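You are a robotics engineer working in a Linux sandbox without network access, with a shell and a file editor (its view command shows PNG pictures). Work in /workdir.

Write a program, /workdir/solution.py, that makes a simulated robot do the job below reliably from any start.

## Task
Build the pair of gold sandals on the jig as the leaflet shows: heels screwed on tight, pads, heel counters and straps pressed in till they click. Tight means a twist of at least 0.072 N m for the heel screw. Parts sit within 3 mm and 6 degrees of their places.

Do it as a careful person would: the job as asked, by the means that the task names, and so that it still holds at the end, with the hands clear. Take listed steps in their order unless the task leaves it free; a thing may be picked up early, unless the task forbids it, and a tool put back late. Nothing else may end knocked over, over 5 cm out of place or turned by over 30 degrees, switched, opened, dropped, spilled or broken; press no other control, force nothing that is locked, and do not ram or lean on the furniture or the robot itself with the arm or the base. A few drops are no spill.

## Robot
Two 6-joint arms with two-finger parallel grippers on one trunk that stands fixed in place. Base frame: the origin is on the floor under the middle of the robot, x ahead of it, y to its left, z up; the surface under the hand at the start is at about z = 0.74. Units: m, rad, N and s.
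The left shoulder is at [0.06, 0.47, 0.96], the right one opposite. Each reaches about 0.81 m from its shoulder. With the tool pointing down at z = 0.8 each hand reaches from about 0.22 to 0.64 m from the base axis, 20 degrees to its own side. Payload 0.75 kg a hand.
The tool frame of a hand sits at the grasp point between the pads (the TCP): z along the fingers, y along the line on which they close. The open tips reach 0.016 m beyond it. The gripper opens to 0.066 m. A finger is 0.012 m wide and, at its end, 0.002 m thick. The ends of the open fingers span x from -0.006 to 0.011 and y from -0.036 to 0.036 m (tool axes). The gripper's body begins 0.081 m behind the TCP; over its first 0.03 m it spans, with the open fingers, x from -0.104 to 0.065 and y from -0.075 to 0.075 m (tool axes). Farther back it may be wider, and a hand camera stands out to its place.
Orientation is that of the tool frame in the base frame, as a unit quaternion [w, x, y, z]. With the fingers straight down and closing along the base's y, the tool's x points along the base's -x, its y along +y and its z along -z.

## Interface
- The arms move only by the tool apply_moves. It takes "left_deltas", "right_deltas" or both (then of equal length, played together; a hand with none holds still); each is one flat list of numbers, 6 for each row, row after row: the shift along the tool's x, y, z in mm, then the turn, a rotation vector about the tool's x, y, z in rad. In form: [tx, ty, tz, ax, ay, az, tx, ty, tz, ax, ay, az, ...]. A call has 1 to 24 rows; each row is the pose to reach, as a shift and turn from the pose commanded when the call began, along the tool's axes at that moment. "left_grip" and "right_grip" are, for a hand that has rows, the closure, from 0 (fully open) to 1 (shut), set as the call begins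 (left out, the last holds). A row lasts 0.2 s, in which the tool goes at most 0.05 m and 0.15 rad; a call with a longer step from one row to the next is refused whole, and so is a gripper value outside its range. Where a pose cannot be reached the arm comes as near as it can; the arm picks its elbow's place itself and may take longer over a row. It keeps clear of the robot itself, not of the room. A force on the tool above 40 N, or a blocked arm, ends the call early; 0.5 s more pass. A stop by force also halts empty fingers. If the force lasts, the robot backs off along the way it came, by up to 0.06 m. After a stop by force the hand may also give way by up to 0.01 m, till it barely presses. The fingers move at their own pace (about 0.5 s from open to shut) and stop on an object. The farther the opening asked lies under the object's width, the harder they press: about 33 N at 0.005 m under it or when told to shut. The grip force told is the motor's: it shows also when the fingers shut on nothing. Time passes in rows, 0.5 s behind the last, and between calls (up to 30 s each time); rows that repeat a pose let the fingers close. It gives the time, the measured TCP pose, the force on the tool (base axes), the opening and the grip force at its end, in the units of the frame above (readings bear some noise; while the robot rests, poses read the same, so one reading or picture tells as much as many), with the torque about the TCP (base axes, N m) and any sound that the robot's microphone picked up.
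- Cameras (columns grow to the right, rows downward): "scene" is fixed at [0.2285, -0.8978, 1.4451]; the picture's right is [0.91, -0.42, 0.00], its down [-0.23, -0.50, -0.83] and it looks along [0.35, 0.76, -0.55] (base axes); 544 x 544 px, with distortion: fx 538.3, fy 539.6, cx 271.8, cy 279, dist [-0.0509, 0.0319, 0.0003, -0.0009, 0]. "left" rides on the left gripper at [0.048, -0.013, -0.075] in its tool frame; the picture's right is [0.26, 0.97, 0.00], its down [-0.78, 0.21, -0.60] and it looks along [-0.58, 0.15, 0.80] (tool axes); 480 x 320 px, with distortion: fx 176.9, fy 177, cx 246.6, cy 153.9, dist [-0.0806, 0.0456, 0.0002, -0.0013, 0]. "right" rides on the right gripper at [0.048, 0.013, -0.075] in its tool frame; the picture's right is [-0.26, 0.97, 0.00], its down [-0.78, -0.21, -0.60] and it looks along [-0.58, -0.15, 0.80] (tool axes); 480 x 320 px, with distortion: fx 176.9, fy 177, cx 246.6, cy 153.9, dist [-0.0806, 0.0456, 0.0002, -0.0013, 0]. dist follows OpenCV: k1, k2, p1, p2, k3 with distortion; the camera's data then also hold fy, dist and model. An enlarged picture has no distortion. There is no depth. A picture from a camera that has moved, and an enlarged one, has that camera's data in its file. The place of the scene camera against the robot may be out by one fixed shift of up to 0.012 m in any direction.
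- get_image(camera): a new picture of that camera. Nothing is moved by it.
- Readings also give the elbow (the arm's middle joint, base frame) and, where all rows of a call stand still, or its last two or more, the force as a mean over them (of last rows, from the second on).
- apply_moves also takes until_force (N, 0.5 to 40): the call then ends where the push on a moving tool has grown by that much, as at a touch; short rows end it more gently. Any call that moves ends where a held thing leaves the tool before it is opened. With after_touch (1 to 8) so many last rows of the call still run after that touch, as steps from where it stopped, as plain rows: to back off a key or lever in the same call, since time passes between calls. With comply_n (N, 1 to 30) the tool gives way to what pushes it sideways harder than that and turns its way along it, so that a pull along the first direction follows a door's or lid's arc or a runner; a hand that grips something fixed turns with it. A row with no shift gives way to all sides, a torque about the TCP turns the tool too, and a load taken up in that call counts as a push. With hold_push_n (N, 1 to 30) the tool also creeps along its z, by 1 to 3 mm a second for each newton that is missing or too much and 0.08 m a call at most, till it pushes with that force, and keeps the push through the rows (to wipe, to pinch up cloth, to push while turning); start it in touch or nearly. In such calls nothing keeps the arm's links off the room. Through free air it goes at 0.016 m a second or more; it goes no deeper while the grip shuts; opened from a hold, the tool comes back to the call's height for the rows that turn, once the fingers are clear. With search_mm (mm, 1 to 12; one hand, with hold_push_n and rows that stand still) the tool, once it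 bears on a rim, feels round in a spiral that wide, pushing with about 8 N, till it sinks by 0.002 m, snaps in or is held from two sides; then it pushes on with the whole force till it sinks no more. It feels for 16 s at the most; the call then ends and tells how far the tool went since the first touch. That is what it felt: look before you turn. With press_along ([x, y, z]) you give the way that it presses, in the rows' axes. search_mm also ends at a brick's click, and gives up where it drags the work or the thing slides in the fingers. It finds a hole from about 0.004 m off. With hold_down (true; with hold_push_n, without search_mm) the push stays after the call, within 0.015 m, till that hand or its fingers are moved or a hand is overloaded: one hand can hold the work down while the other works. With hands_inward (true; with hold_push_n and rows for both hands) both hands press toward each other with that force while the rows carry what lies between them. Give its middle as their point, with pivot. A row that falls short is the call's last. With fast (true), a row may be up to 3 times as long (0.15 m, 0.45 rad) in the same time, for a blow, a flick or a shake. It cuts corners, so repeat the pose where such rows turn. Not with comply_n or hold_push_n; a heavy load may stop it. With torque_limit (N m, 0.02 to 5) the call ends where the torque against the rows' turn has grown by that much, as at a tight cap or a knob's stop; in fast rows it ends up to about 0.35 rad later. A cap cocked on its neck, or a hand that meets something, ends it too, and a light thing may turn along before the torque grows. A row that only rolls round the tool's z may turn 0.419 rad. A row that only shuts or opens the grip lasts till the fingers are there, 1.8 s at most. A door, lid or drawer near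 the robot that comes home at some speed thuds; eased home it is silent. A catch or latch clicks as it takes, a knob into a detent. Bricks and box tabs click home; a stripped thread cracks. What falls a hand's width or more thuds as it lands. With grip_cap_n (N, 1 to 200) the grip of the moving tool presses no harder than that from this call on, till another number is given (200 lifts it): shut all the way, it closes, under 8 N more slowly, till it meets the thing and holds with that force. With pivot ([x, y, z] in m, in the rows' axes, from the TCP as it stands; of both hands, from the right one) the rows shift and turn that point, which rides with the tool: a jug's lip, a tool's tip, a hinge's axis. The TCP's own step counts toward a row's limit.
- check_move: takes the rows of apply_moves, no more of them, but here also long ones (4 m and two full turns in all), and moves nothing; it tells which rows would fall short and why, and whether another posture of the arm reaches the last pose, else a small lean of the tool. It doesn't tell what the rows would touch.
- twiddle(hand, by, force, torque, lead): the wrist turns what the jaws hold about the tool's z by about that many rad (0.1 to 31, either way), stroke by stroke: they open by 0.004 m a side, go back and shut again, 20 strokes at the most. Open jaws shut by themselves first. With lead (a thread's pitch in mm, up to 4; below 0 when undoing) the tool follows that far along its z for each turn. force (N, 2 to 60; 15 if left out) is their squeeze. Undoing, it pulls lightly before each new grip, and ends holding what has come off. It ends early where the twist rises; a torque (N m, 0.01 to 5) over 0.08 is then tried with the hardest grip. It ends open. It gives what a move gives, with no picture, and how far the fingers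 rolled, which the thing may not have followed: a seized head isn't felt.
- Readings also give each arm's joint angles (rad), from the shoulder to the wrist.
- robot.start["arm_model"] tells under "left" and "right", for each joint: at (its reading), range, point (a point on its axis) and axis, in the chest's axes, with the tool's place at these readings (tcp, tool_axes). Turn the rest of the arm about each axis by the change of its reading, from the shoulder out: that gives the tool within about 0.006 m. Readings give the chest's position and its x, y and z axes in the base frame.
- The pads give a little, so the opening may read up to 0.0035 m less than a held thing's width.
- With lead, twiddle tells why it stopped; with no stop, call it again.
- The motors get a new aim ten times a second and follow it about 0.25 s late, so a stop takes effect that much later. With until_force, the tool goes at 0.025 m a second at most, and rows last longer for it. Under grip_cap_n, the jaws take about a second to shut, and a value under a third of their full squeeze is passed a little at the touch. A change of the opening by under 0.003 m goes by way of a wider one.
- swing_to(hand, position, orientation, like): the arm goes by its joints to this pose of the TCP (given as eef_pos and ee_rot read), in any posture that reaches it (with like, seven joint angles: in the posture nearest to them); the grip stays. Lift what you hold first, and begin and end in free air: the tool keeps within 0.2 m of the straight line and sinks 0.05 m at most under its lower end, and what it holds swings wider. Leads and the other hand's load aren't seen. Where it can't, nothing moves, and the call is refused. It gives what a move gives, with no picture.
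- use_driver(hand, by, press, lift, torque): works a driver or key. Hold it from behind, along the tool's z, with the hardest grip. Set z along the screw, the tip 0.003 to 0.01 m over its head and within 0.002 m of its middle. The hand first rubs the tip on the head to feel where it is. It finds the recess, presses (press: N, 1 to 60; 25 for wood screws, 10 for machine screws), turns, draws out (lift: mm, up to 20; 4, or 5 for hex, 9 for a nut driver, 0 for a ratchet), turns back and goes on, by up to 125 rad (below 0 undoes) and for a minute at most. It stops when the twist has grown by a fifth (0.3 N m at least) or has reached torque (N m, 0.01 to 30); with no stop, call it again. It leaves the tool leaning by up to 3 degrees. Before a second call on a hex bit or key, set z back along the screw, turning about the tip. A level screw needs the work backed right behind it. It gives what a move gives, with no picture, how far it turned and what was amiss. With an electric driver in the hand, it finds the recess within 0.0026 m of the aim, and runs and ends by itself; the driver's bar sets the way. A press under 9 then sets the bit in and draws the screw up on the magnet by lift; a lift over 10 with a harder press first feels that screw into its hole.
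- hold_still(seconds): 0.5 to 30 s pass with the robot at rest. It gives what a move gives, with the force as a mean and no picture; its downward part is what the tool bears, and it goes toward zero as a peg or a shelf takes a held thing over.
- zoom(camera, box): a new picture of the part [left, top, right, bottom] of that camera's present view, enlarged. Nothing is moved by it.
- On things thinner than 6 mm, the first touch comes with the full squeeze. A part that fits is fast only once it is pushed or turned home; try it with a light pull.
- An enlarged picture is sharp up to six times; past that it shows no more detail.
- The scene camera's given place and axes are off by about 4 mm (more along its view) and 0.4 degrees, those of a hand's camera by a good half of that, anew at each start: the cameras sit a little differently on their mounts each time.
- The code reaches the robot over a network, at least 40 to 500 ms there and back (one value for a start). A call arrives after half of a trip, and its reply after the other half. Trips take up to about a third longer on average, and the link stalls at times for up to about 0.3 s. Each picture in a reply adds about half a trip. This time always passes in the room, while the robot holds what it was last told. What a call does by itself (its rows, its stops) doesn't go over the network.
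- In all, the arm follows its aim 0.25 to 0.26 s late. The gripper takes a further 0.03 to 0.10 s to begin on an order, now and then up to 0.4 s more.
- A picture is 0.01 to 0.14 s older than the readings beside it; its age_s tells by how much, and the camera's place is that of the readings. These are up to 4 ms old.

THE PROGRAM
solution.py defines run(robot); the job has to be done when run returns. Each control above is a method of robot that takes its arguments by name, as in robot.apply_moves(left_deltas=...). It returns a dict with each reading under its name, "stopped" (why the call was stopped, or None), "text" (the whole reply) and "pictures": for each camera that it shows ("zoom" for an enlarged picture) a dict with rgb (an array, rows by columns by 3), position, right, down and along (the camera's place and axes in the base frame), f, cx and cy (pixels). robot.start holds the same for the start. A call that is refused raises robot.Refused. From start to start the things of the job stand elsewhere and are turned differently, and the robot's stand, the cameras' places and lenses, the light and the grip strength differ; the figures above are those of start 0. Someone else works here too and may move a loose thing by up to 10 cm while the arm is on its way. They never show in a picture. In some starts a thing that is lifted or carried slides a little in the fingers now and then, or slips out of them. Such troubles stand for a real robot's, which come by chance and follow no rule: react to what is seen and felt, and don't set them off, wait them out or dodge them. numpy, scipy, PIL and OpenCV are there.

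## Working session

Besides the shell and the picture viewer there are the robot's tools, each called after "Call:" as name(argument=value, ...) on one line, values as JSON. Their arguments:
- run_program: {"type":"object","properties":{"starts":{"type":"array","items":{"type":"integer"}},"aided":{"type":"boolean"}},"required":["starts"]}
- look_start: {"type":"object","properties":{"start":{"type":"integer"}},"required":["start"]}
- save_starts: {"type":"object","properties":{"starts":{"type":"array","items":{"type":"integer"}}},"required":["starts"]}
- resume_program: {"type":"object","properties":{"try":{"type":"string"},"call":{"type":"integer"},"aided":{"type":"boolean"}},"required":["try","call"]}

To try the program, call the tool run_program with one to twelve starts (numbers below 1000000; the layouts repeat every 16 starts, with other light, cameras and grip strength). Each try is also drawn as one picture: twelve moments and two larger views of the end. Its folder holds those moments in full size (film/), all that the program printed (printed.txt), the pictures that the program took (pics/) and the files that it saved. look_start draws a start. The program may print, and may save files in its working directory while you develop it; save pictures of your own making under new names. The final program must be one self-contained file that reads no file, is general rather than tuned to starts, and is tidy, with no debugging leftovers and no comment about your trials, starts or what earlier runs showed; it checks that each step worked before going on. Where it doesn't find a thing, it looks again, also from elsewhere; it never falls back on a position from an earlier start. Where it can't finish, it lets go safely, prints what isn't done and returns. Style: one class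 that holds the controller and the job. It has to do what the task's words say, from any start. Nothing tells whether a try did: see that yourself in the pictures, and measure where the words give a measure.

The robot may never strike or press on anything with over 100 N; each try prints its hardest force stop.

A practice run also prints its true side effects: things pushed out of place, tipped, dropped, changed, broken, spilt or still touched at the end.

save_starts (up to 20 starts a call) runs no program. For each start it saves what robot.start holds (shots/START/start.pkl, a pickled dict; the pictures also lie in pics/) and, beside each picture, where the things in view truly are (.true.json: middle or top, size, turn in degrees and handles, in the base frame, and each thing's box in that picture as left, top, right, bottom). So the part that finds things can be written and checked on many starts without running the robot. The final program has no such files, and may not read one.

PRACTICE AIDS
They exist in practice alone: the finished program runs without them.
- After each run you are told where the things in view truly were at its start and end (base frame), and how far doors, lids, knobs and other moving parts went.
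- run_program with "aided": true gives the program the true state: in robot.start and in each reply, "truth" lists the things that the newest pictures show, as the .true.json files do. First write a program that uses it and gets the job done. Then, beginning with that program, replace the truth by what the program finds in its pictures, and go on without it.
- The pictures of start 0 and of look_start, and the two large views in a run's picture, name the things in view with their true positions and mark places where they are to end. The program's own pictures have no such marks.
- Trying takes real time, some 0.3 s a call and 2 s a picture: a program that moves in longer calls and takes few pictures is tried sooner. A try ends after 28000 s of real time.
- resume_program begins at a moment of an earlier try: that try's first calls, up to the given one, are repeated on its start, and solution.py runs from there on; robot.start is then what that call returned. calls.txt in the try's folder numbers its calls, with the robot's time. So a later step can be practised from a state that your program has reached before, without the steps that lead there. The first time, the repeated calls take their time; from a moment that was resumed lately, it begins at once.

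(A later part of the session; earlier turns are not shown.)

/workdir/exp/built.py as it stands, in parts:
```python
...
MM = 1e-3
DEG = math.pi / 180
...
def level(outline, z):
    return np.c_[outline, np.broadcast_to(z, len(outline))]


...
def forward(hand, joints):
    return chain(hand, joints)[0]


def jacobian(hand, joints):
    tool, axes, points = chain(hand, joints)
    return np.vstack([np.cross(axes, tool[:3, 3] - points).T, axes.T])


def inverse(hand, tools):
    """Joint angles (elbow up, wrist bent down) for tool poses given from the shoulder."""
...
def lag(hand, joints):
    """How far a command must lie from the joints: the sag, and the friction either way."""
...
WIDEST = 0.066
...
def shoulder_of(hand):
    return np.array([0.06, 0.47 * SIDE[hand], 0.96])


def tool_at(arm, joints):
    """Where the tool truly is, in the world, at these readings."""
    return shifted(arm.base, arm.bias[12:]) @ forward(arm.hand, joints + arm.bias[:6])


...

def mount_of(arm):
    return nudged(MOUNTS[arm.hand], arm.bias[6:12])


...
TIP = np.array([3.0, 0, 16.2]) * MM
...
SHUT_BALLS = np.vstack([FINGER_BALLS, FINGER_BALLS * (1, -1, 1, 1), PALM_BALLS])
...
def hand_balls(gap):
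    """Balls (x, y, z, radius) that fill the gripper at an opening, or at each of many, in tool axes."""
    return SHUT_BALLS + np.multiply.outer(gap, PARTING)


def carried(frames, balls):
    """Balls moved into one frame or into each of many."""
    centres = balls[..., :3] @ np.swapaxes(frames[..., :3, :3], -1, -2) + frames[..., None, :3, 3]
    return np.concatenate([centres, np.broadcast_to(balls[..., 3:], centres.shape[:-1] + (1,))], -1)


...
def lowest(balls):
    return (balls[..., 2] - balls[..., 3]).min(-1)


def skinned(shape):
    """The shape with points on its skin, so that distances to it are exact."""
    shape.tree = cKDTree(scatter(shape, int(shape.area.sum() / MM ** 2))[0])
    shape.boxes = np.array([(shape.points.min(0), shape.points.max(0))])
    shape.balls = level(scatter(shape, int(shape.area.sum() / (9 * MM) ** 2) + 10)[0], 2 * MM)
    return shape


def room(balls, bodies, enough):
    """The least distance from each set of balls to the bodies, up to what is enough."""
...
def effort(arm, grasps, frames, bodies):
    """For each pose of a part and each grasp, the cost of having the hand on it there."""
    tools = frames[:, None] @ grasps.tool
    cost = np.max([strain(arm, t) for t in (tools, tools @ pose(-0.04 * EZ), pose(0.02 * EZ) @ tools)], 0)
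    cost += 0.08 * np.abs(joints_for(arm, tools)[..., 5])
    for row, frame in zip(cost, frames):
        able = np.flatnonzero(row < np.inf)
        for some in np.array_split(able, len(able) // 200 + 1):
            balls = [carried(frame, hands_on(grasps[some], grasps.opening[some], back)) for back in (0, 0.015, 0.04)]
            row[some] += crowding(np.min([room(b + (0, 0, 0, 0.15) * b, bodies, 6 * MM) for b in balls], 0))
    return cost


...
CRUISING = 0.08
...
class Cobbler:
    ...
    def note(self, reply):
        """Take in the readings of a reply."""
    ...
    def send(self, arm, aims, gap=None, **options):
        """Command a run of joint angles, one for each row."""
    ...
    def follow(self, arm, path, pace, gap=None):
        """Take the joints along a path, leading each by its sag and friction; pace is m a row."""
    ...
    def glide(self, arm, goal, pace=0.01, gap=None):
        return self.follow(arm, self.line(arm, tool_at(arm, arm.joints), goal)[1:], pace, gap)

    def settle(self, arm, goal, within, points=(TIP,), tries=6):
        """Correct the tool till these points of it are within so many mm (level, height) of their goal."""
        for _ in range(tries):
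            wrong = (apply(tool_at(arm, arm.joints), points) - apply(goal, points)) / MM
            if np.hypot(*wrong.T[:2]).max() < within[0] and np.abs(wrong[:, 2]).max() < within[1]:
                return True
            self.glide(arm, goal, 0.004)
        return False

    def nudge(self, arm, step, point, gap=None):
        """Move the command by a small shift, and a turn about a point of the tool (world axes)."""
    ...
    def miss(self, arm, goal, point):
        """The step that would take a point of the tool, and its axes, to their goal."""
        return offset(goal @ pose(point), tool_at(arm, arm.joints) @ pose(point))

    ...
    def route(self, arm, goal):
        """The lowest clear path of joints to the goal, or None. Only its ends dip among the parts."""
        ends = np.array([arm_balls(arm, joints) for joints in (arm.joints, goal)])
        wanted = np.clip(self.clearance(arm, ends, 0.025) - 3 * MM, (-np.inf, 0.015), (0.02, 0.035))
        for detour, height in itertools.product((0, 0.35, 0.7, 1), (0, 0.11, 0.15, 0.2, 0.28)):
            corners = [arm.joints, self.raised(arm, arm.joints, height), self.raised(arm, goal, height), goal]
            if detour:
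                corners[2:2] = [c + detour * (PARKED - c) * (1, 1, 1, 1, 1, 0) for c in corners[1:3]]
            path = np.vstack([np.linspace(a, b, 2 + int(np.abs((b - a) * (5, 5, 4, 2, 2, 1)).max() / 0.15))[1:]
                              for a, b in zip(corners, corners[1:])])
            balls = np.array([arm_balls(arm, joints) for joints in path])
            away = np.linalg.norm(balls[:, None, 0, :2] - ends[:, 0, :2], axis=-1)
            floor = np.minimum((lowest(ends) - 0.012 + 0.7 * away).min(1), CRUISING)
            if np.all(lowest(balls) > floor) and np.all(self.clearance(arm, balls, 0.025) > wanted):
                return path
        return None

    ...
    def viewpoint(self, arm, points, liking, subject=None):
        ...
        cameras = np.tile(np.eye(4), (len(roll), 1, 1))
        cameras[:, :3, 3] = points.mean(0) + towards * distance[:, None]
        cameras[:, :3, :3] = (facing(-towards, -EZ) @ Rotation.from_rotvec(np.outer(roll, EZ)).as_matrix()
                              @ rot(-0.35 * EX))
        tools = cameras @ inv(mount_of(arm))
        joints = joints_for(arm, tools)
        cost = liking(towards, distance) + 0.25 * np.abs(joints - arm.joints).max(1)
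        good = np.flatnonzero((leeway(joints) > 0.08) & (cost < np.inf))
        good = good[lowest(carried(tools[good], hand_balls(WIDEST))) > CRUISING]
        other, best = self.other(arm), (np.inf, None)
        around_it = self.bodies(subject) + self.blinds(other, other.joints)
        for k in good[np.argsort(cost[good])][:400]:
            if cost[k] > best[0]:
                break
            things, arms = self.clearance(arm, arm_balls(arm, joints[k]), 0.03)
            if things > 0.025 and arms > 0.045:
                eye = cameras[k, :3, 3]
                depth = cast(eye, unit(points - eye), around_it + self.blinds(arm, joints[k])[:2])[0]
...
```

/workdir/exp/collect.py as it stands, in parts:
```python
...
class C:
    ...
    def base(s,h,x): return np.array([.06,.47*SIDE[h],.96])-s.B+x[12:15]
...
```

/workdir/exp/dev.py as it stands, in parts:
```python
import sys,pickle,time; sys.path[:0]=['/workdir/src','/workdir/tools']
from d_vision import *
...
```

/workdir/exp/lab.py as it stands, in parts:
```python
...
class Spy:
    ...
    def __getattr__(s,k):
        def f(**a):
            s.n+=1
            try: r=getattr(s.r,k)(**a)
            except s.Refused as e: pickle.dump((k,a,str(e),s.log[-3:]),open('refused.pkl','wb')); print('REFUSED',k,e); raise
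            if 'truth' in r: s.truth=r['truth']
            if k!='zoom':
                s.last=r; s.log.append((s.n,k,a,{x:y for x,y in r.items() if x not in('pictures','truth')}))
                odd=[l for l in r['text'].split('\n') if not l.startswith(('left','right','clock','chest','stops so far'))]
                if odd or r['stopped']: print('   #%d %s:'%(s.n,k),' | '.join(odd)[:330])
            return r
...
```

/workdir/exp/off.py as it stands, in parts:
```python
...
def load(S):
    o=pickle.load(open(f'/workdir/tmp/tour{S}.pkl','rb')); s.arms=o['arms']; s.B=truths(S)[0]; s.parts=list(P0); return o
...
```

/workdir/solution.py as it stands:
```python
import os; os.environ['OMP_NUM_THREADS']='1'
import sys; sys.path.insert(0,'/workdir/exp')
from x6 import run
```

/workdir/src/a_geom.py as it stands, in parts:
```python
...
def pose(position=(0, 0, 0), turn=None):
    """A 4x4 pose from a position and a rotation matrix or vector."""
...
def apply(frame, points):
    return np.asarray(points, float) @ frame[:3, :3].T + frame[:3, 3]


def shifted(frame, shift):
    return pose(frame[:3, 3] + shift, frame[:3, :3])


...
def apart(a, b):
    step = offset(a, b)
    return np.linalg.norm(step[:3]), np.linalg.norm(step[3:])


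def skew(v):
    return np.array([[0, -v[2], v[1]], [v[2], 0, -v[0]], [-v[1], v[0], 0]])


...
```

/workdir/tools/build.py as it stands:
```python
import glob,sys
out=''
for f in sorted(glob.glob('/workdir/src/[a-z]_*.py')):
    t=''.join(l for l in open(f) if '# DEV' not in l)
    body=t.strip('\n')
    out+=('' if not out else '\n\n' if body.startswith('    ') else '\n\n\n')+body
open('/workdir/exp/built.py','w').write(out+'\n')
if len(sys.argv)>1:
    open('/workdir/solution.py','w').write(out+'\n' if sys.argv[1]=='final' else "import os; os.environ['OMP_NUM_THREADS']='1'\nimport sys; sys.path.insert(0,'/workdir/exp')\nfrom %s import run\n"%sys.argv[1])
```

```bash
cd /workdir && cat exp/x3.py | cut -c1-330; grep -h "heard\|stopped\|left the tool" runs/0[23]*/printed.txt | cut -c1-260 | sed 's/#[0-9]*//' | sort | uniq -c | sort -rn | head -12; grep -h -i "sole" runs/01[1-5]*/printed.txt | cut -c1-220 | head -14
```

```text
from x1 import *
def trim(s,a,goal,pt,verbose,pen):
    W=1/np.array([.25e-3,.25e-3,.25e-3,.3*DEG,.3*DEG,.2*DEG]); way=np.zeros(6); out=[]
    for n in range(12):
        q=a.joints.copy(); q[1]=joints_for(a,goal)[1]; T=tool_at(a,q); m=offset(goal@pose(pt),T@pose(pt))
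        J=jacobian(a.hand,q); J[:3]+=np.cross(J[3:].T,T[:3,:3]@pt).T
        best=None
        for use in itertools.product((0,1),(1,),(0,1),(0,1),(0,1),(0,1)):
            d=np.linalg.lstsq(J*W[:,None]*use,m*W,rcond=None)[0]; c=np.sum(((J@d-m)*W)**2)+np.dot(use,pen)
            if sum(use)==1: out.append('%.1f'%(np.hypot(*(J@d-m)[:2])*1e3))
            if best is None or c<best[0]: best=(c,np.array(use),d)
        _,use,d=best; use[1]=0; d=d*use; out[-1]+='['+''.join(str(k+1) for k in range(6) if use[k])+']'
        sag,fr=lag(a.hand,a.joints); fr=fr*(1,1,1.5,1,1,1); mid=a.joints+sag+a.slack.mean(0); w=np.sign(d)
        aim=mid+w*np.maximum(w*(a.aim-mid),.7*fr)+d*.8; aim[1]=a.aim[1]
        if not use.any(): break
        q0=a.joints; s.send(a,[aim])
        if verbose: print('     want',d*1e3,'lead',(aim-mid)*1e3,'got',(a.joints-q0)*1e3)
    last=s.miss(a,goal,pt); k=0
    aim[1]=mid[1]+.7*fr[1]
    while True:
        aim=aim.copy(); aim[1]+=.006; s.send(a,list(np.linspace(a.aim,aim,4 if k==0 else 2)[1:])); m=s.miss(a,goal,pt); k+=1
        if m[2]>0: break
        last=m
    e=last+(m-last)*(-last[2])/(m[2]-last[2]); print(a.hand[0],' '.join(out),'| n',n,k,'err %.2f'%(np.hypot(*e[:2])*1e3),e[3:]/DEG); return np.hypot(*e[:2])*1e3,n+k
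def run(robot):
    s=X(robot); np.set_printoptions(precision=1); rg=np.random.default_rng(1); res=[]
    for i in range(8):
        for h in HANDS:
            a=s.arms[h]; k=SIDE[h]; p=np.array((.33,.06*k,.92) if i%2 else (.5,.1*k,.95)); d=unit((p-shoulder_of(h))*(1,1,0))
            G=pose(p,rot(np.cross(d,EZ)*(0 if i%2 else .7))@rot(EZ*rg.uniform(-.3,.3))@DOWN)
            if h=='right': continue
            if i==0: s.swing(s.arms['right'],PARKED); s.swing(a,a.joints)
            s.glide(a,shifted(G,EZ*.04),.03); s.glide(a,shifted(G,EZ*.009)); res.append(trim(s,a,G,TIP,i<2,(1.5,0,4,1.5,1.5,1.5)))
    print(np.mean(res,0))
      2     apply_moves: stopped in row 1 (left hand): the held thing left the tool; the commanded pose is now the measured one
      2     apply_moves: heard: snap | stops so far: 1, the hardest at 41 N
      1 [0.1, 0.01, -0.02] 347.0 ['stopped', 'text', 'clock', 'left_eef_pos', 'left_ee_rot', 'left_contact_force', 'left_mean force', 'left_moment', 'left_finger_gap', 'left_finger_force', 'left_joint angles', 'left_elbow', 'right_eef_pos', 'right_ee_rot', 'right_cont
      1 [0.1, -0.01, -0.01] 397.7 ['stopped', 'text', 'clock', 'left_eef_pos', 'left_ee_rot', 'left_contact_force', 'left_mean force', 'left_moment', 'left_finger_gap', 'left_finger_force', 'left_joint angles', 'left_elbow', 'right_eef_pos', 'right_ee_rot', 'right_con
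      1     twiddle: fingers rolled: 3.787 | strokes: 3 | stopped: the grip shut on nothing
      1     twiddle: fingers rolled: 3.665 | strokes: 2 | stopped: the grip shut on nothing
      1     apply_moves: stops so far: 3, the hardest at 41 N | stopped in row 4 (left hand): the force on the tool passed its limit at 40 N (the readings are from after the stop); the commanded pose is now the measured one
      1     apply_moves: stops so far: 2, the hardest at 41 N | stopped in row 4 (left hand): the force on the tool passed its limit at 40 N (the readings are from after the stop); the commanded pose is now the measured one
      1     apply_moves: stopped in row 2 (left hand): the held thing left the tool; the commanded pose is now the measured one
      1     apply_moves: heard: snap | stops so far: 2, the hardest at 41 N
      1     apply_moves: heard: snap
      1     apply_moves: heard: pop | stops so far: 1, the hardest at 41 N | stopped in row 4 (left hand): the force on the tool passed its limit at 41 N (the readings are from after the stop); the commanded pose is now the measured one
best left sole left cost 0.06 w 0.048781507578473764 z [-0.2  -0.01 -0.98] y [ 0.03 -1.   -0.  ]
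  fit left sole share 0.96 moved [-0.34  0.58  0.09  0.21  0.04  0.01] sd [0.3  0.39 0.3 ]
  fit left sole share 0.00 moved [0. 0. 0. 0. 0. 0.] sd [3. 3. 3.]
CK sole call 76
  fit left sole share 0.35 moved [ -8.31  -0.73   7.88   7.03 -16.77  -5.17] sd [0.42 0.64 0.27]
CK soled call 127
    p=s.find('screw',1); a,i,G=s.best(p,world(sole)@pose(EZ*.053),10*(1+p.kind.grasps.tools[:,2,2])); s.take(a,p,i); s.hover(a,G,.02,[sole],.025); s.save('screw',G=G)
best left sole left cost 0.32 w 0.048781507578473764 z [-0.2  -0.01 -0.98] y [ 0.03 -1.   -0.  ]
  fit left sole share 0.96 moved [-0.44  0.24  0.17  0.14  0.02  0.09] sd [0.3  0.39 0.31]
  fit left sole share 0.96 moved [ 0.31  3.32  0.05  0.01 -0.07 -0.93] sd [0.12 0.28 0.12]
CK sole call 75
  fit left sole share 0.95 moved [ 2.95 -2.54  1.69 -0.18  1.72  1.57] sd [0.1  0.17 0.11]
CK soled call 87
    p=s.find('screw',1); a,i,G=s.best(p,world(sole)@pose(EZ*.053),10*(1+p.kind.grasps.tools[:,2,2])); s.take(a,p,i); s.hover(a,G,.02,[sole],.025); s.save('screw',G=G)
```

Call:
run_program(starts=[6,11], aided=true)

```text
start 6: the program ran to its end; ended at 499 s after 344 calls; force stops 1, the hardest at 44 N; side effects: none; picture: runs/033_start6/film.png
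truly, at the start (base frame, m): block heel middle [0.339, 0.504, 0.765], turned -179.0 degrees; left sandal sole middle [0.405, 0.22, 0.775], turned -90.0 degrees; block heel middle [0.483, 0.546, 0.765], turned -64.0 degrees; right sandal sole middle [0.405, -0.14, 0.775], turned -90.0 degrees; heel screw middle [0.266, 0.382, 0.758], turned -14.0 degrees; heel pad middle [0.265, 0.325, 0.761], turned -90.0 degrees; heel counter middle [0.565, 0.545, 0.76], turned -173.0 degrees; wide strap middle [0.362, 0.415, 0.773], turned 53.0 degrees; bow strap middle [0.51, 0.379, 0.769], turned 127.0 degrees; heel screw middle [0.395, 0.349, 0.758], turned 162.0 degrees; heel pad middle [0.265, -0.245, 0.761], turned -90.0 degrees; heel counter middle [0.582, -0.271, 0.761], turned 153.0 degrees; wide strap middle [0.445, -0.257, 0.773], turned 158.0 degrees; bow strap middle [0.347, -0.296, 0.769], turned -178.0 degrees; sandal jig middle [0.405, 0.04, 0.756], turned -90.0 degrees; sandal kit board middle [0.39, 0.04, 0.767], turned -90.0 degrees
truly, at the end (base frame, m): block heel middle [0.312, -0.015, 0.782], turned -90.0 degrees; left sandal sole middle [0.405, 0.096, 0.783], turned -90.0 degrees; block heel middle [0.312, 0.096, 0.782], turned -90.0 degrees; right sandal sole middle [0.417, -0.169, 0.77], turned -82.0 degrees; heel screw middle [0.266, 0.382, 0.758], turned -14.0 degrees; heel pad middle [0.265, 0.325, 0.761], turned -90.0 degrees; heel counter middle [0.565, 0.545, 0.76], turned -173.0 degrees; wide strap middle [0.348, 0.43, 0.757], turned 51.0 degrees; bow strap middle [0.51, 0.379, 0.769], turned 127.0 degrees; heel screw middle [0.395, 0.349, 0.758], turned 162.0 degrees; heel pad middle [0.265, -0.245, 0.761], turned -90.0 degrees; heel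 counter middle [0.582, -0.272, 0.761], turned 153.0 degrees; wide strap middle [0.445, -0.257, 0.773], turned 158.0 degrees; bow strap middle [0.347, -0.296, 0.769], turned -178.0 degrees; sandal jig middle [0.405, 0.04, 0.756], turned -90.0 degrees; sandal kit board middle [0.39, 0.04, 0.767], turned -90.0 degrees
left [('sole', ['right'])] #206 the left arm was stopped: stopped in row 4 (left hand): the force on the tool passed its limit at 44 N (the readings are from after the stop); the commanded pose is now the measured one|#344 the right sole is not where it was cpu 45 real 493

start 11: the program ran to its end; ended at 593 s after 429 calls; force stops 0; side effects: none; picture: runs/033_start11/film.png
truly, at the start (base frame, m): block heel middle [0.412, 0.444, 0.765], turned -4.0 degrees; left sandal sole middle [0.505, 0.12, 0.775], turned -90.0 degrees; block heel middle [0.718, 0.243, 0.761], turned 45.0 degrees; right sandal sole middle [0.505, -0.24, 0.775], turned -90.0 degrees; heel screw middle [0.409, 0.181, 0.758], turned -120.0 degrees; heel pad middle [0.365, 0.225, 0.761], turned -90.0 degrees; heel counter middle [0.388, 0.314, 0.77], turned -60.0 degrees; wide strap middle [0.651, 0.401, 0.764], turned -80.0 degrees; bow strap middle [0.322, 0.266, 0.755], turned 91.0 degrees; heel screw middle [0.302, 0.113, 0.749], turned -92.0 degrees; heel pad middle [0.365, -0.345, 0.761], turned -90.0 degrees; heel counter middle [0.464, -0.352, 0.775], turned -86.0 degrees; wide strap middle [0.627, -0.338, 0.773], turned -79.0 degrees; bow strap middle [0.694, -0.35, 0.76], turned -54.0 degrees; sandal kit board middle [0.49, -0.06, 0.767], turned -90.0 degrees; sandal jig middle [0.505, -0.06, 0.756], turned -90.0 degrees
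truly, at the end (base frame, m): block heel middle [0.412, -0.005, 0.782], turned -90.0 degrees; left sandal sole middle [0.505, -0.006, 0.783], turned -90.0 degrees; block heel middle [0.413, -0.115, 0.782], turned -90.0 degrees; right sandal sole middle [0.506, -0.115, 0.783], turned -90.0 degrees; heel pad middle [0.365, 0.225, 0.761], turned -90.0 degrees; heel counter middle [0.388, 0.314, 0.77], turned -60.0 degrees; wide strap middle [0.651, 0.401, 0.764], turned -80.0 degrees; bow strap middle [0.322, 0.266, 0.755], turned 91.0 degrees; heel pad middle [0.365, -0.345, 0.761], turned -90.0 degrees; heel counter middle [0.464, -0.352, 0.775], turned -86.0 degrees; wide strap middle [0.627, -0.338, 0.773], turned -79.0 degrees; bow strap middle [0.694, -0.35, 0.76], turned -54.0 degrees; sandal jig middle [0.505, -0.06, 0.756], turned -90.0 degrees; sandal kit board middle [0.49, -0.06, 0.767], turned -90.0 degrees; sandal leaflet middle [0.796, -0.077, 0.873], turned -83.0 degrees; cross screwdriver middle [0.49, -0.438, 0.764], turned 0.0 degrees
left [('sole', ['right'])] #336 the left sole does not sit right|#429 the right sole does not sit right cpu 44 real 675
```

```bash
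cd /workdir && cut -c1-210 runs/033_start6/log.txt | sed 's/  */ /g'; echo; grep -A100 -m1 STEP runs/033_start11/log.txt | cut -c1-210 | sed 's/  */ /g'
```

```text
#121 t104 examine [ 98. 518. 14.] ('heel', array([ 94., 507., -0.]), 'up 1.00')
#128 t124 examine [-51. 477. 14.] ('heel', array([-52., 463., -0.]), 'up 1.00')
#135 t143 examine [ 195. -315. 14.] ('counter', array([ 186., -327., 30.]), 'up -0.00')
#142 t162 examine [183. 505. 13.] ('counter', array([179., 487., 28.]), 'up 0.02')
#149 t180 examine [-50. 497. 11.] None
#156 t198 examine [103. 539. 11.] None
#162 t212 examine [ -42. -336. 26.] ('bow', array([ -43., -335., 16.]), 'up 1.00')
#168 t226 examine [ 75. -299. 28.] ('wide', array([ 55., -297., 16.]), 'up 1.00')
#175 t245 examine [-40. 362. 27.] ('wide', array([-28., 375., 15.]), 'up 1.00')
#183 t263 examine [210. 513. 7.] None
#189 t278 examine [130. 325. 27.] ('bow', array([120., 339., 16.]), 'up 1.00')
#195 t295 examine [ 5. 310. 19.] ('screw', array([ 5., 309., 24.]), 'up 1.00')
#202 t308 examine [-125. 342. 19.] ('screw', array([-124., 342., 24.]), 'up 1.00')
#202 t308 STEP heel ['left', 'right']
#202 t308 plan heel 0.1 l47/t0
#202 t308 plan heel 0.2 l47/t0
#202 t308 plan heel 0.2 l47/t0
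#205 t317 meas close_in 1 0.93 [-0.5 -0.3 0. 0.1 -0. -0.2]
 #206 apply_moves: stopped in row 4 (left hand): the force on the tool passed its limit at 44 N (the readings are from after the stop); the commanded pose is now the measured one
#206 t319 pinch left heel gap 62.2 of 46.8 0.1 [ 46.5 46.5 -24. ]
Mishap: the left arm was stopped: stopped in row 4 (left hand): the force on the tool passed its limit at 44 N (the readings are from after the stop); the commanded pose is now the measured one
#206 t319 MISHAP ['advance', 'advance', 'fetch', 'pick', 'pinch_part', 'pinch_part', 'close_in', 'glide', 'follow', 'send', 'play']
#211 t328 STEP heel ['left', 'right']
#211 t328 plan heel 0.1 l47/t0
#211 t328 plan heel 0.2 l47/t0
#211 t328 plan heel 0.2 l47/t0
#213 t332 meas close_in 1 0.94 [ 0. -0.2 -0.1 -0.2 0. -0.2]
#217 t339 pinch left heel gap 44.9 of 46.8 32.7 [-0.5 -0.2 -0.5]
#220 t344 meas measure_in_hand 1 0.93 [ 0.2 -0.1 0.1 -0.1 0. -0.1]
#223 t352 meas measure_in_hand 1 0.92 [-0.2 0.1 -0.5 0.1 -0. -4.8]
#227 t357 meas gauge 2 0.92 [-0.4 0. 0.1 -0.2 0. -0. ]
#244 t372 creep 16 (-0.5 -0.3 5.9|2)(-0.4 -0.4 5.7|2)(-0.2 -0.8 5.5|2)(-0.2 -0.7 5.3|2)(-0.8 -0.7 3.2|2)(-0.4 -0.7 2.9|1)(-0.3 -0.2 2.7|1)(-0.4 -0.4 1.9|2)(-0.1 -0.7 1.7|2)
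#250 t378 meas gauge 2 0.97 [-0.2 0.2 -1. 0.1 -0. -0.2]
#250 t378 sits heel right [-0.3 -0.5 0.2 -0. 0. -0.4] True [([-78, -56, 42], -90.0, 0), ([93, 506, 25], -64.0, 0)]
#250 t378 STEP heel ['left']
#250 t378 plan heel 0.1 l47/t0
#252 t384 meas close_in 1 0.90 [-0. -0.1 0.1 0.1 -0.1 -0.2]
#258 t394 pinch left heel gap 44.9 of 46.8 32.9 [-0.2 -0. 0.1]
#261 t399 meas measure_in_hand 1 0.92 [ 0.9 -0.2 0.1 -0.4 -0.3 -0.3]
#264 t406 meas measure_in_hand 1 0.92 [-0. -0. 0.1 0.1 -0. 0.2]
#268 t410 meas gauge 2 0.93 [-0.2 -0.3 0.3 -0.2 0. -0.3]
#289 t429 creep 20 (0.2 -0.4 5.7|1)(0.3 -0.6 5.4|2)(-0.0 0.3 4.6|2)(-0.1 0.4 4.4|1)(0.0 0.4 4.3|2)(-0.1 0.4 4.1|3)(-0.3 0.5 2.6|3)(-0.2 0.4 1.7|2)(-0.2 0.3 0.1|3)
#295 t435 meas gauge 2 0.95 [-0.2 0.2 -0.1 -0.4 0.1 0.2]
#295 t435 sits heel left [-0.3 0.6 0. -0.1 0.2 0.1] True [([-78, -55, 42], -90.0, 0), ([-78, 56, 42], -90.0, 0)]
#295 t435 STEP sole ['left', 'right']
#295 t435 plan left sole 0.4 l53/t0
#295 t435 plan right sole 0.5 r53/t0
#295 t435 plan left sole 0.4 l53/t0
#297 t439 meas close_in 1 0.95 [ 0.1 -0. -0.3 -0. -0.2 0.1]
#302 t448 pinch left left sole gap 53.2 of 53.2 32.7 [-0.1 0.7 -0.5]
#305 t453 meas measure_in_hand 1 0.94 [-0.1 -0. 0.4 -0. 0.3 -0.1]
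#307 t457 meas measure_in_hand 1 0.95 [-0.1 -0. 0.1 -0. 0.1 0. ]
#314 t469 meas gauge 4 0.95 [-0.1 -0.1 -0.1 0.1 -0. -0.1]
#334 t487 creep 19 (1.0 -1.2 4.1|2)(1.3 -1.5 3.8|2)(0.1 -1.2 3.3|1)(-0.3 -0.8 3.0|1)(-0.3 -0.8 2.5|2)(-0.5 -0.6 2.1|1)(-0.3 -0.5 1.9|1)(-0.6 -0.4 0.7|1)(-0.3 -0.3 0.1|3)
#342 t493 meas gauge 4 0.92 [-0.1 0.9 -0.2 0.3 0.1 -0.2]
#342 t493 sits sole left [-0.1 0.9 -0. 0.2 0.1 -0.2] True [([15, 56, 43], -90.0, 0)]
#342 t493 STEP sole ['right']
#342 t493 plan right sole 0.5 r53/t0
#344 t499 meas close_in 1 0.05 [0. 0. 0. 0. 0. 0.]
#344 t499 pinch right right sole gap 66.2 of 53.2 0.0 [ 1.1 -0.5 -44.8]
Mishap: the right sole is not where it was
#344 t499 MISHAP ['advance', 'advance', 'fetch', 'pick', 'pinch_part', 'pinch_part', 'close_in']

#187 t264 STEP heel ['left', 'right']
#187 t264 plan heel 0.3 l47/t11
#187 t264 plan heel 4.9 l37/t112>r47/t0
#187 t264 plan heel 5.0 l37/t112>r47/t11
#187 t264 plan heel 1.2 l47/t34
#187 t264 plan heel 0.3 l47/t11
#189 t271 meas close_in 1 0.95 [ 0.5 -0.1 0.2 0.2 -0. -0. ]
#194 t280 pinch left heel gap 44.7 of 46.8 32.8 [0.5 0.8 0. ]
#197 t284 meas measure_in_hand 1 0.95 [-0.2 -0.5 0.7 -0.1 0.3 0.3]
#200 t291 meas measure_in_hand 1 0.95 [-0.2 -0.1 0.2 -0. -0. -0. ]
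#204 t297 meas gauge 2 0.96 [-0.1 0.4 -0.1 -0.1 -0. -0.1]
#223 t314 creep 18 (0.1 0.9 5.4|0)(-0.6 0.7 5.2|2)(-0.4 0.7 4.4|1)(-0.0 -0.4 2.8|4)(-0.0 -0.6 2.3|4)(0.0 -0.8 2.1|4)(0.0 -0.8 1.8|4)(0.1 -0.9 1.6|5)(0.1 -0.7 1.3|5)
#229 t321 meas gauge 2 0.96 [-0.3 0. -1. 0.1 0. 0.2]
#229 t321 sits heel left [-0.4 -0.1 0.1 0.1 0.1 0. ] True [([-78, 55, 42], -90.0, 0), ([228, 303, 21], 45.0, 81)]
#229 t321 STEP heel ['right']
#229 t321 plan heel 4.9 l37/t112>r47/t0
#232 t330 meas close_in 1 0.95 [ 0.2 0.5 0.3 -2.2 -0.3 -0.4]
#243 t346 pinch left heel gap 38.5 of 36.5 33.1 [-1.1 -0.3 -0.3]
#246 t351 meas measure_in_hand 1 0.94 [0.6 0.5 1.4 0.3 0.1 0.3]
#246 t351 plan heel 3.2 l38/t113>r47/t0
#250 t364 meas measure_in_hand 1 0.95 [ 0.1 0.1 0.1 -0.1 -0.3 0.4]
#253 t371 meas close_in 1 0.92 [-0.5 -0.2 -1.2 -0.1 -0.8 0.7]
#257 t379 pinch right heel gap 44.5 of 46.8 33.0 [ 0.4 0.4 -0. ]
#262 t390 meas measure_in_hand 1 0.89 [ 0.2 -0.2 -0.4 -0.1 -0.2 0.2]
#264 t393 meas measure_in_hand 1 0.92 [-0.1 -0. -0.1 0. 0. -0. ]
#268 t400 meas gauge 2 0.90 [-0.2 0.8 0.8 -0. 0.2 0.4]
#287 t417 creep 18 (-0.9 0.2 5.8|2)(0.2 -0.6 5.5|3)(0.3 -0.7 4.2|2)(0.4 -0.6 3.4|2)(0.4 -0.4 2.3|2)(0.3 -0.2 1.4|2)(0.8 -0.0 0.7|1)(0.8 0.1 0.4|5)(1.0 0.1 0.4|9)
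#293 t424 meas gauge 2 0.94 [-0.3 0. -0.1 0.1 -0. 0.1]
#293 t424 sits heel right [ 0.6 0.3 0.2 0.2 -0.1 0.1] True [([-78, 55, 42], -90.0, 0), ([-77, -55, 42], -90.0, 0)]
#293 t424 STEP sole ['left', 'right']
#293 t424 plan left sole 1.6 l53/t11
#293 t424 plan right sole 0.4 r53/t0
#293 t424 plan left sole 1.6 l53/t11
#296 t431 meas close_in 1 0.94 [ 0.6 0.2 -0.1 -0. 0.1 -0. ]
#300 t439 pinch left left sole gap 52.8 of 53.2 33.1 [ 0.6 0.5 -0.4]
#303 t443 meas measure_in_hand 1 0.93 [-0.3 3.5 0.4 -0.8 0.1 -3. ]
#306 t452 meas measure_in_hand 1 0.93 [ 0.1 0.8 0.2 0.5 0.1 -0.3]
#312 t458 meas gauge 4 0.92 [-1.4 0.1 -0.5 0.1 -0.1 -0. ]
#317 t461 meas gauge 4 0.95 [ 0.1 0. 0.4 -0.1 -0. 0. ]
#328 t472 creep 10 (0.9 0.6 19.7|0)(1.0 1.1 16.2|-0)(0.2 1.4 8.7|-0)(-0.6 0.9 4.1|4)(-0.8 0.7 4.3|-0)(-1.0 0.1 0.3|3)(-0.9 -0.1 0.3|1)(-0.9 -0.1 0.4|-0)(0.1 -0.6 2.2|-0)
#336 t478 meas gauge 4 0.90 [-1.7 3.3 -7. 0.9 0.4 -0.4]
#336 t478 sits sole left [-0.4 1.7 0.3 0.4 0.2 -0. ] True [([14, 55, 43], -90.0, 0)]
Mishap: the left sole does not sit right
#336 t478 MISHAP ['advance', 'advance', 'insert', 'check']
#336 t478 STEP sole ['left', 'right']
#336 t478 plan left sole 1.4 r50/t23
#336 t478 plan right sole 0.4 r53/t0
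#336 t478 plan left sole 1.4 r50/t23
#340 t492 meas close_in 1 0.95 [ 0.4 -1.4 -0.4 -0.3 -0.3 0.2]
#349 t506 pinch right left sole gap 49.3 of 49.9 32.6 [ 0.2 0.1 -1. ]
#352 t510 meas measure_in_hand 1 0.91 [-3.8 1.2 1.5 0.3 3. -2. ]
#354 t512 meas measure_in_hand 1 0.92 [-0.4 0.1 0.2 0. 0.1 0.2]
#360 t519 meas gauge 4 0.95 [-0.3 0.8 0.9 0.1 0.3 -0.1]
#375 t533 creep 14 (-0.8 -0.5 5.1|2)(-0.5 0.8 4.9|1)(0.5 1.6 4.7|2)(-0.3 0.4 3.1|0)(-0.5 0.2 2.6|1)(-0.2 0.7 2.2|2)(-0.1 0.6 2.0|2)(-0.1 0.4 1.9|2)(0.5 -0.0 0.1|2)
#383 t540 meas gauge 4 0.96 [-0.3 0.3 -0. 0.1 0.2 -0.2]
#383 t540 sits sole left [-0.1 -0. 0.2 0. 0. -0.5] True [([15, 54, 43], -90.0, 0)]
#383 t540 STEP sole ['right']
#383 t540 plan right sole 0.4 r53/t0
#385 t544 meas close_in 1 0.92 [ 0.3 -0.2 -0.2 -0. -0.2 -0. ]
#391 t555 pinch right right sole gap 52.7 of 53.2 32.0 [-0.2 0. -0.3]
#394 t559 meas measure_in_hand 1 0.92 [ 0.3 -1.9 0.4 0.5 0.2 1.1]
#396 t563 meas measure_in_hand 1 0.94 [ 0.5 -0.7 -0. -0.4 0.1 0.3]
#402 t568 meas gauge 4 0.94 [-0.6 0.3 0.7 -0.3 0. 0.1]
#421 t585 creep 18 (0.9 0.7 4.2|2)(0.3 0.1 3.7|4)(0.3 -0.1 3.6|5)(0.3 -0.2 3.6|6)(0.2 -0.2 3.6|5)(-0.8 -1.7 1.4|2)(-0.8 -1.5 1.4|2)(-0.8 -1.3 1.2|3)(-0.9 -1.0 1.1|4)
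#429 t592 meas gauge 4 0.92 [ 0.7 -0.9 -0.8 -0. -0.2 0.5]
#429 t592 sits sole right [ 0.2 -1.8 0.2 -0.3 0. 0.5] True [([16, -55, 43], -90.0, 0)]
Mishap: the right sole does not sit right
#429 t592 MISHAP ['advance', 'advance', 'insert', 'check']
```

```bash
cd /workdir && cat > exp/lg.py <<'E'
import sys,pickle,numpy as np
np.set_printoptions(precision=3,suppress=True,linewidth=200)
L=pickle.load(open('/workdir/runs/%s/log.pkl'%sys.argv[1],'rb'))
for n,k,a,r in L:
    if int(sys.argv[2])<=n<=int(sys.argv[3]):
        h=a.get('hand') or ('left' if 'left_deltas' in a else 'right'); d=np.reshape(a.get(h+'_deltas',[0]*6),(-1,6))
        print(n,h[0],len(d),d[-1,:3].round(1).tolist(),d[-1,3:].round(3).tolist(),'g',a.get(h+'_grip'),'q',np.delete(r[h+'_joint angles'],2).tolist(),'z',r[h+'_eef_pos'][2],'F',r[h+'_contact_force'],'gap',r[h+'_finger_gap'])
E
python exp/lg.py 033_start6 203 208;  python exp/lg.py 033_start11 318 331; python - <<'E'
import cv2,numpy as np
a=[cv2.imread('/workdir/runs/033_start11/v/'+f) for f in('336_leftsole.jpg','429_rightsole.jpg')]
cv2.imwrite('/workdir/tmp/a.png',np.vstack(a)[:,:1440])
E
```

```text
203 l 24 [-59.1, -119.3, 11.1] [-1.082, 0.609, 2.135] g 0.0 q [0.171, 0.244, 2.03, -0.12, 1.307, -1.449] z 0.8627 F [-5.0, 1.0, 1.0] gap 0.066
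204 l 6 [-4.8, 3.7, 58.7] [-0.017, 0.016, 0.135] g 0.0 q [0.18, 0.326, 2.159, -0.154, 1.087, -1.552] z 0.8074 F [-5.1, 1.1, 1.6] gap 0.066
206 l 14 [-0.6, -1.3, 25.1] [-0.0, 0.0, 0.003] g None q [0.251, 0.438, 2.082, -0.195, 1.272, -1.546] z 0.8056 F [5.9, -1.2, -3.3] gap 0.0622
207 l 3 [0.0, 0.0, 0.0] [0.0, 0.0, 0.0] g 0.0 q [0.25, 0.436, 2.086, -0.197, 1.272, -1.541] z 0.8058 F [4.8, -0.7, -4.2] gap 0.0661
208 l 8 [2.1, -0.3, -21.2] [-0.02, -0.001, -0.011] g None q [0.255, 0.384, 2.049, -0.192, 1.323, -1.536] z 0.8272 F [-0.5, 0.0, -0.6] gap 0.0661
318 l 3 [-0.9, -1.5, 4.2] [0.009, -0.004, -0.005] g None q [0.867, 1.178, 0.422, -0.082, 1.405, -2.278] z 0.8133 F [0.6, -0.2, 0.4] gap 0.0528
319 l 1 [-1.1, -1.1, 2.4] [0.008, -0.003, 0.005] g None q [0.866, 1.18, 0.424, -0.082, 1.405, -2.278] z 0.8119 F [2.5, -3.2, 1.0] gap 0.0528
320 l 1 [-0.7, -0.7, 2.5] [0.006, -0.002, 0.004] g None q [0.866, 1.18, 0.429, -0.089, 1.405, -2.278] z 0.8104 F [-3.6, 3.3, 0.2] gap 0.0528
321 l 1 [-1.1, 0.4, 2.5] [-0.0, -0.004, 0.003] g None q [0.867, 1.208, 0.384, -0.091, 1.433, -2.283] z 0.8067 F [-8.2, 9.8, -0.3] gap 0.0528
322 l 1 [-1.1, 0.7, 2.4] [-0.007, 0.0, -0.001] g None q [0.867, 1.21, 0.405, -0.089, 1.412, -2.281] z 0.7991 F [3.8, -4.1, -0.3] gap 0.0528
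323 l 1 [-0.3, 0.9, 1.0] [-0.007, 0.002, -0.002] g None q [0.867, 1.201, 0.44, -0.086, 1.382, -2.276] z 0.7945 F [6.2, -7.5, 4.3] gap 0.0527
324 l 1 [0.4, 0.7, 0.8] [-0.003, 0.003, 0.001] g None q [0.867, 1.201, 0.44, -0.082, 1.382, -2.276] z 0.7946 F [-3.3, 4.0, -0.1] gap 0.0527
325 l 1 [0.6, 0.5, 0.7] [-0.002, 0.004, 0.001] g None q [0.867, 1.196, 0.461, -0.082, 1.36, -2.276] z 0.7907 F [8.1, -10.6, 3.3] gap 0.0527
326 l 1 [0.0, -0.1, 1.4] [0.001, 0.001, -0.0] g None q [0.867, 1.196, 0.463, -0.082, 1.358, -2.276] z 0.7907 F [6.4, -5.9, 0.6] gap 0.0527
327 l 1 [-0.0, -0.1, 1.4] [0.001, 0.0, -0.0] g None q [0.867, 1.196, 0.463, -0.082, 1.358, -2.276] z 0.7908 F [-2.0, 2.7, -0.3] gap 0.0527
328 l 1 [-0.0, -0.1, 1.4] [0.001, 0.0, -0.0] g None q [0.867, 1.196, 0.456, -0.084, 1.361, -2.271] z 0.7928 F [-9.0, 12.0, -0.4] gap 0.0527
329 l 2 [2.3, 0.7, -7.5] [-0.008, 0.003, -0.008] g None q [0.867, 1.196, 0.44, -0.084, 1.374, -2.269] z 0.7979 F [-7.6, 7.9, -0.8] gap 0.0527
330 l 3 [0.0, 0.0, 0.0] [0.0, 0.0, 0.0] g 0.0 q [0.867, 1.196, 0.447, -0.084, 1.367, -2.269] z 0.7951 F [5.9, -7.3, -0.6] gap 0.0659
331 l 8 [-0.4, 1.1, -17.1] [-0.001, 0.0, -0.003] g None q [0.871, 1.157, 0.471, -0.08, 1.381, -2.267] z 0.8114 F [1.7, -1.3, 0.0] gap 0.0659
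```

View /workdir/tmp/a.png

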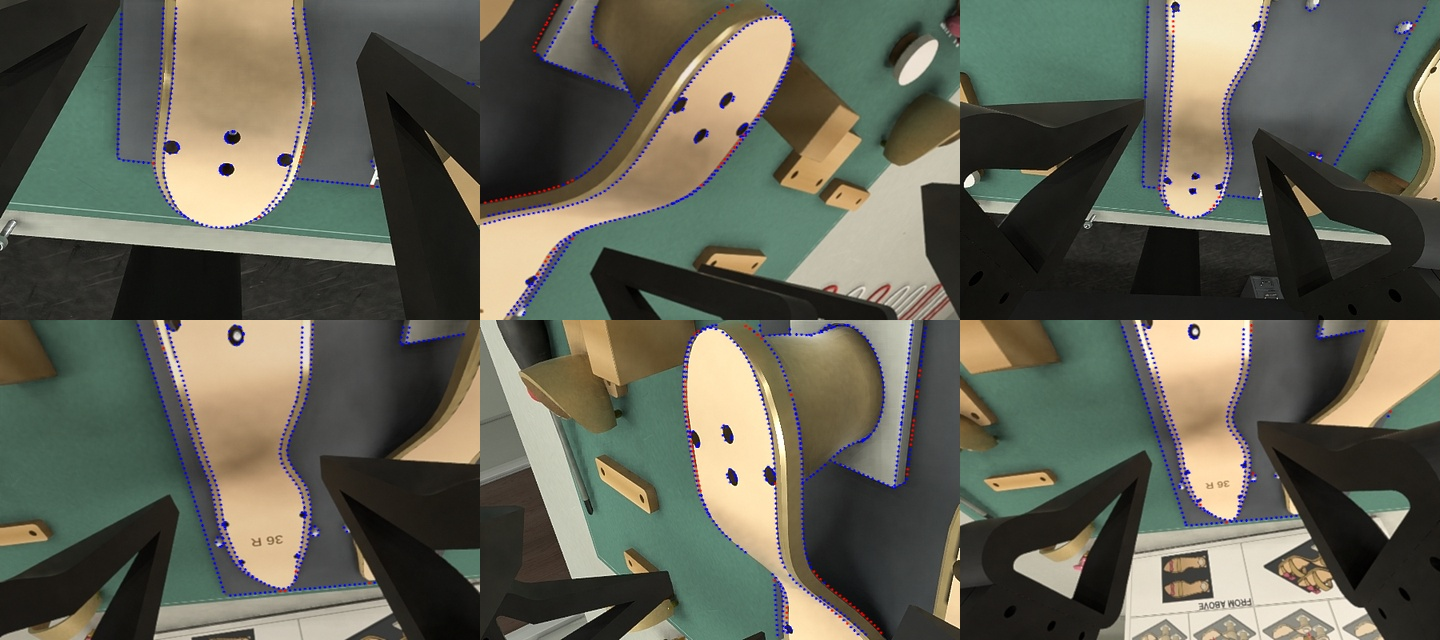

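```bash
cd /workdir && python - <<'E'
import pickle,numpy as np
np.set_printoptions(precision=3,suppress=True,linewidth=200)
L=pickle.load(open('/workdir/runs/033_start6/log.pkl','rb'))
for n,k,a,r in L:
    if n==206: print(np.reshape(a['left_deltas'],(-1,6)))
E
cat > exp/u.py <<'E'
from lab import *
q=np.array([0.18, 0.326, 2.159, -0.154, 1.087, -1.552]); F=forward('left',q); L=np.array(lag('left',q)); t=time.time(); n=bad=0
while time.time()-t<20:
    n+=1
    if np.abs(forward('left',q)-F).max()>1e-9 or np.abs(np.array(lag('left',q))-L).max()>1e-9: bad+=1
print(n,bad)
E
cd exp; python u.py & python u.py & python u.py; wait
```

```text
[[-14.018  -5.798   7.342   0.103   0.017   0.065]
 [-26.428 -12.163  13.415   0.203   0.044   0.129]
 [-37.36  -18.688  18.224   0.301   0.083   0.191]
 [-47.023 -25.016  21.798   0.395   0.133   0.251]
 [-40.252 -21.505  21.858   0.334   0.113   0.216]
 [-33.444 -18.018  21.896   0.274   0.092   0.179]
 [-26.595 -14.558  21.912   0.214   0.072   0.141]
 [-19.694 -11.13   21.907   0.153   0.053   0.104]
 [-12.75   -7.74   21.901   0.093   0.033   0.066]
 [ -5.75   -4.395  21.891   0.032   0.013   0.028]
 [ -2.219  -2.742  21.883   0.002   0.004   0.009]
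 [ -0.412  -1.921  21.858  -0.013  -0.001  -0.001]
 [ -0.412  -1.921  21.858  -0.013  -0.001  -0.001]
 [ -0.586  -1.336  25.113  -0.      0.      0.003]]
60962 0
61598 0
55187 0
```

```bash
cd /workdir && cat > exp/drift.py <<'E'
from lab import *
L=pickle.load(open('/workdir/runs/%s/log.pkl'%sys.argv[1],'rb')); C={}; keys={}
def meas(r,h): w,x,y,z=r[h+'_ee_rot']; return pose(r[h+'_eef_pos'],Rotation.from_quat([x,y,z,w]).as_matrix())
for n,k,a,r in L:
    h=a.get('hand') or ('left' if 'left_deltas' in a else 'right')
    for l in r['text'].split('\n'): keys.setdefault(l.split(':')[0][:25],(n,l[:200]))
    if k=='swing_to' or r['stopped']: C[h]=meas(r,h); continue
    if h not in C: C[h]=meas(r,h); continue
    D=np.reshape(a[h+'_deltas'],(-1,6)); d=D[-1]; C[h]=C[h]@pose(d[:3]*MM,d[3:]); e=apart(C[h],meas(r,h))
    if e[0]>.02 or e[1]>.06: print(n,h,len(D),np.round(e,3),np.delete(r[h+'_joint angles'],2),inverse(h,shifted(C[h],-shoulder_of(h))),np.linalg.norm(D[:,3:],axis=1).max())
print([v for k,v in keys.items() if v[0]>L[0][0]])
E
cd exp; python drift.py 033_start6 | tail -12; python drift.py 033_start11 | tail
```

```text
200 left 24 [0.04 0.54] [-0.68  0.09  2.46  0.43  1.4  -0.03] [-1.12  0.23  2.59  0.64  1.26 -0.66] 1.5432021232236304
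201 left 1 [0.04 0.54] [-0.68  0.09  2.46  0.43  1.4  -0.03] [-1.11  0.22  2.58  0.64  1.27 -0.66] 0.02189697687014505
203 left 24 [0.07 0.53] [ 0.17  0.24  2.03 -0.12  1.31 -1.45] [-0.14 -0.1   2.28  0.01  0.95 -1.56] 2.4696481256281717
204 left 6 [0.06 0.54] [ 0.18  0.33  2.16 -0.15  1.09 -1.55] [-0.11  0.05  2.36 -0.01  0.71 -1.65] 0.14350345047490826
[(6, "left joints allow a turn about the tool's z of: [3.316, -2.793]"), (61, "right joints allow a turn about the tool's z of: [3.142, -2.793]"), (200, "left hand out of reach, approached as far as the arm can: row 17 (row 17: the arm would meet the robot's body; short by 0.004 m and 0.105 rad)"), (206, 'stops so far: 1, the hardest at 44 N'), (206, 'stopped in row 4 (left hand): the force on the tool passed its limit at 44 N (the readings are from after the stop); the commanded pose is now the measured one'), (207, 'left_mean force: [4.77, -1.06, -3.55]'), (207, 'right_mean force: [-2.17, -0.05, -0.3]')]
230 left 24 [0.02 0.04] [ 0.38  0.79  1.02  0.04  0.8  -2.28] [ 0.38  0.74  1.04  0.03  0.79 -2.29] 2.731985643726422
[(6, "left joints allow a turn about the tool's z of: [3.665, -2.269]"), (61, "right joints allow a turn about the tool's z of: [2.618, -3.316]"), (194, 'left_mean force: [-2.48, 0.44, -0.24]'), (194, 'right_mean force: [0.44, 0.22, -0.13]')]
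```

```bash
cd /workdir && cat > /tmp/e.py <<'E'
import sys; sys.path.insert(0,'/workdir/tools')
from ed import sub
sub('f','''def skinned(''','''def off_trunk(arm, balls):
    """Whether the gripper, the first of these balls, keeps away from the robot's trunk."""
    return (balls[..., 0] - balls[..., 3])[..., :len(SHUT_BALLS)].min(-1) > arm.base[0, 3] + 0.115


def skinned(''','''for b in balls], 0))
''','''for b in balls], 0))
            row[some[~off_trunk(arm, balls[0]) | ~off_trunk(arm, balls[-1])]] = np.inf
''')
sub('j','''        stopped = self.note(self.robot.apply_moves(**order))["stopped"]
        if stopped:''','''        reply = self.note(self.robot.apply_moves(**order))
        if reply["stopped"] or "out of reach" in reply["text"]:''','''"the %s arm was stopped: %s" % (arm.hand, stopped)''','''reply["stopped"] or "the %s arm fell short" % arm.hand''',
'''            self.glide(arm, goal, 0.004)
        return False

    def nudge…    def miss''','''            if np.abs(wrong).max() > 4:
                self.glide(arm, goal, 0.004)
            else:
                self.follow(arm, [arm.joints + small_move(arm, self.miss(arm, goal, point), point)], 0.004)

    def nudge(self, arm, step, point):
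        self.send(arm, [arm.aim + small_move(arm, step, point)])

''','''points=(TIP,), tries=6):
        """Correct the tool till these points of it are within so many mm (level, height) of their goal."""''','''point=TIP, tries=6):
        """Correct the tool till a point of it is within so many mm (level, height) of its goal."""''',
'''            wrong = (apply(tool_at(arm, arm.joints), points) - apply(goal, points)) / MM
            if np.hypot(*wrong.T[:2]).max() < within[0] and np.abs(wrong[:, 2]).max() < within[1]:
                return True
''','''            wrong = self.miss(arm, goal, point)[:3] / MM
            if np.hypot(*wrong[:2]) < within[0] and abs(wrong[2]) < within[1]:
                return
''','''            stalled = max(stalled - step[2] - height - self.miss(arm, goal, point)[2], 0)
''','''            sunk = height + self.miss(arm, goal, point)[2]
            stalled = max(stalled - step[2] - sunk, 0) * (0.6 if sunk > 0.5 * MM else 1)
''','(4 if height < gate + 2 * MM else 10)','(4.5 if height < gate + 2 * MM else 10)',
'''            if np.all(lowest(balls) > floor) and np.all(self''','''            if np.all((lowest(balls) > floor) & off_trunk(arm, balls)) and np.all(self''',
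'"sole": (1.5, 1.2, 1.5, 2)','"sole": (2.6, 1.5, 1.5, 2)')
sub('e','''def mount_of(''','''def small_move(arm, step, point):
    """The change of the joints for a small step of a point of the tool; a stretched arm leans instead."""
    rows = jacobian(arm.hand, arm.joints + arm.bias[:6])
    rows = np.vstack([arm.base[:3, :3] @ rows[:3], arm.base[:3, :3] @ rows[3:]])
    rows[:3] -= skew(tool_at(arm, arm.joints)[:3, :3] @ point) @ rows[3:]
    pull = rows.T * np.repeat([0.2 * MM, 0.2 * DEG], 3) ** -2
    return np.linalg.solve(pull @ rows + np.eye(6) / 0.012 ** 2, pull @ step)


def mount_of(''')
sub('k','''        good = good[lowest(carried(tools[good], hand_balls(WIDEST))) > CRUISING]
''','''        hands = carried(tools[good], hand_balls(WIDEST))
        good = good[(lowest(hands) > CRUISING) & off_trunk(arm, hands + (0, 0, 0, 0.02))]
''','''            tried.append(points[0])
            self.examine(points[0], kinds)
''','''            tried.append(min(points, key=lambda point: room(level([point], 0), self.parts, 0.03) < 0.022))
            self.examine(tried[-1], kinds)
''')
sub('m','[SPINDLE], 8)','SPINDLE, 8)')
sub('/workdir/exp/lab.py',"if not l.startswith(('left','right','clock','chest','stops so far'))]","if not l.startswith(('left_','right_','left joints','right joints','clock','chest','stops so far'))]")
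E
python /tmp/e.py; python tools/build.py go most=3
```

```text
(no output)
```

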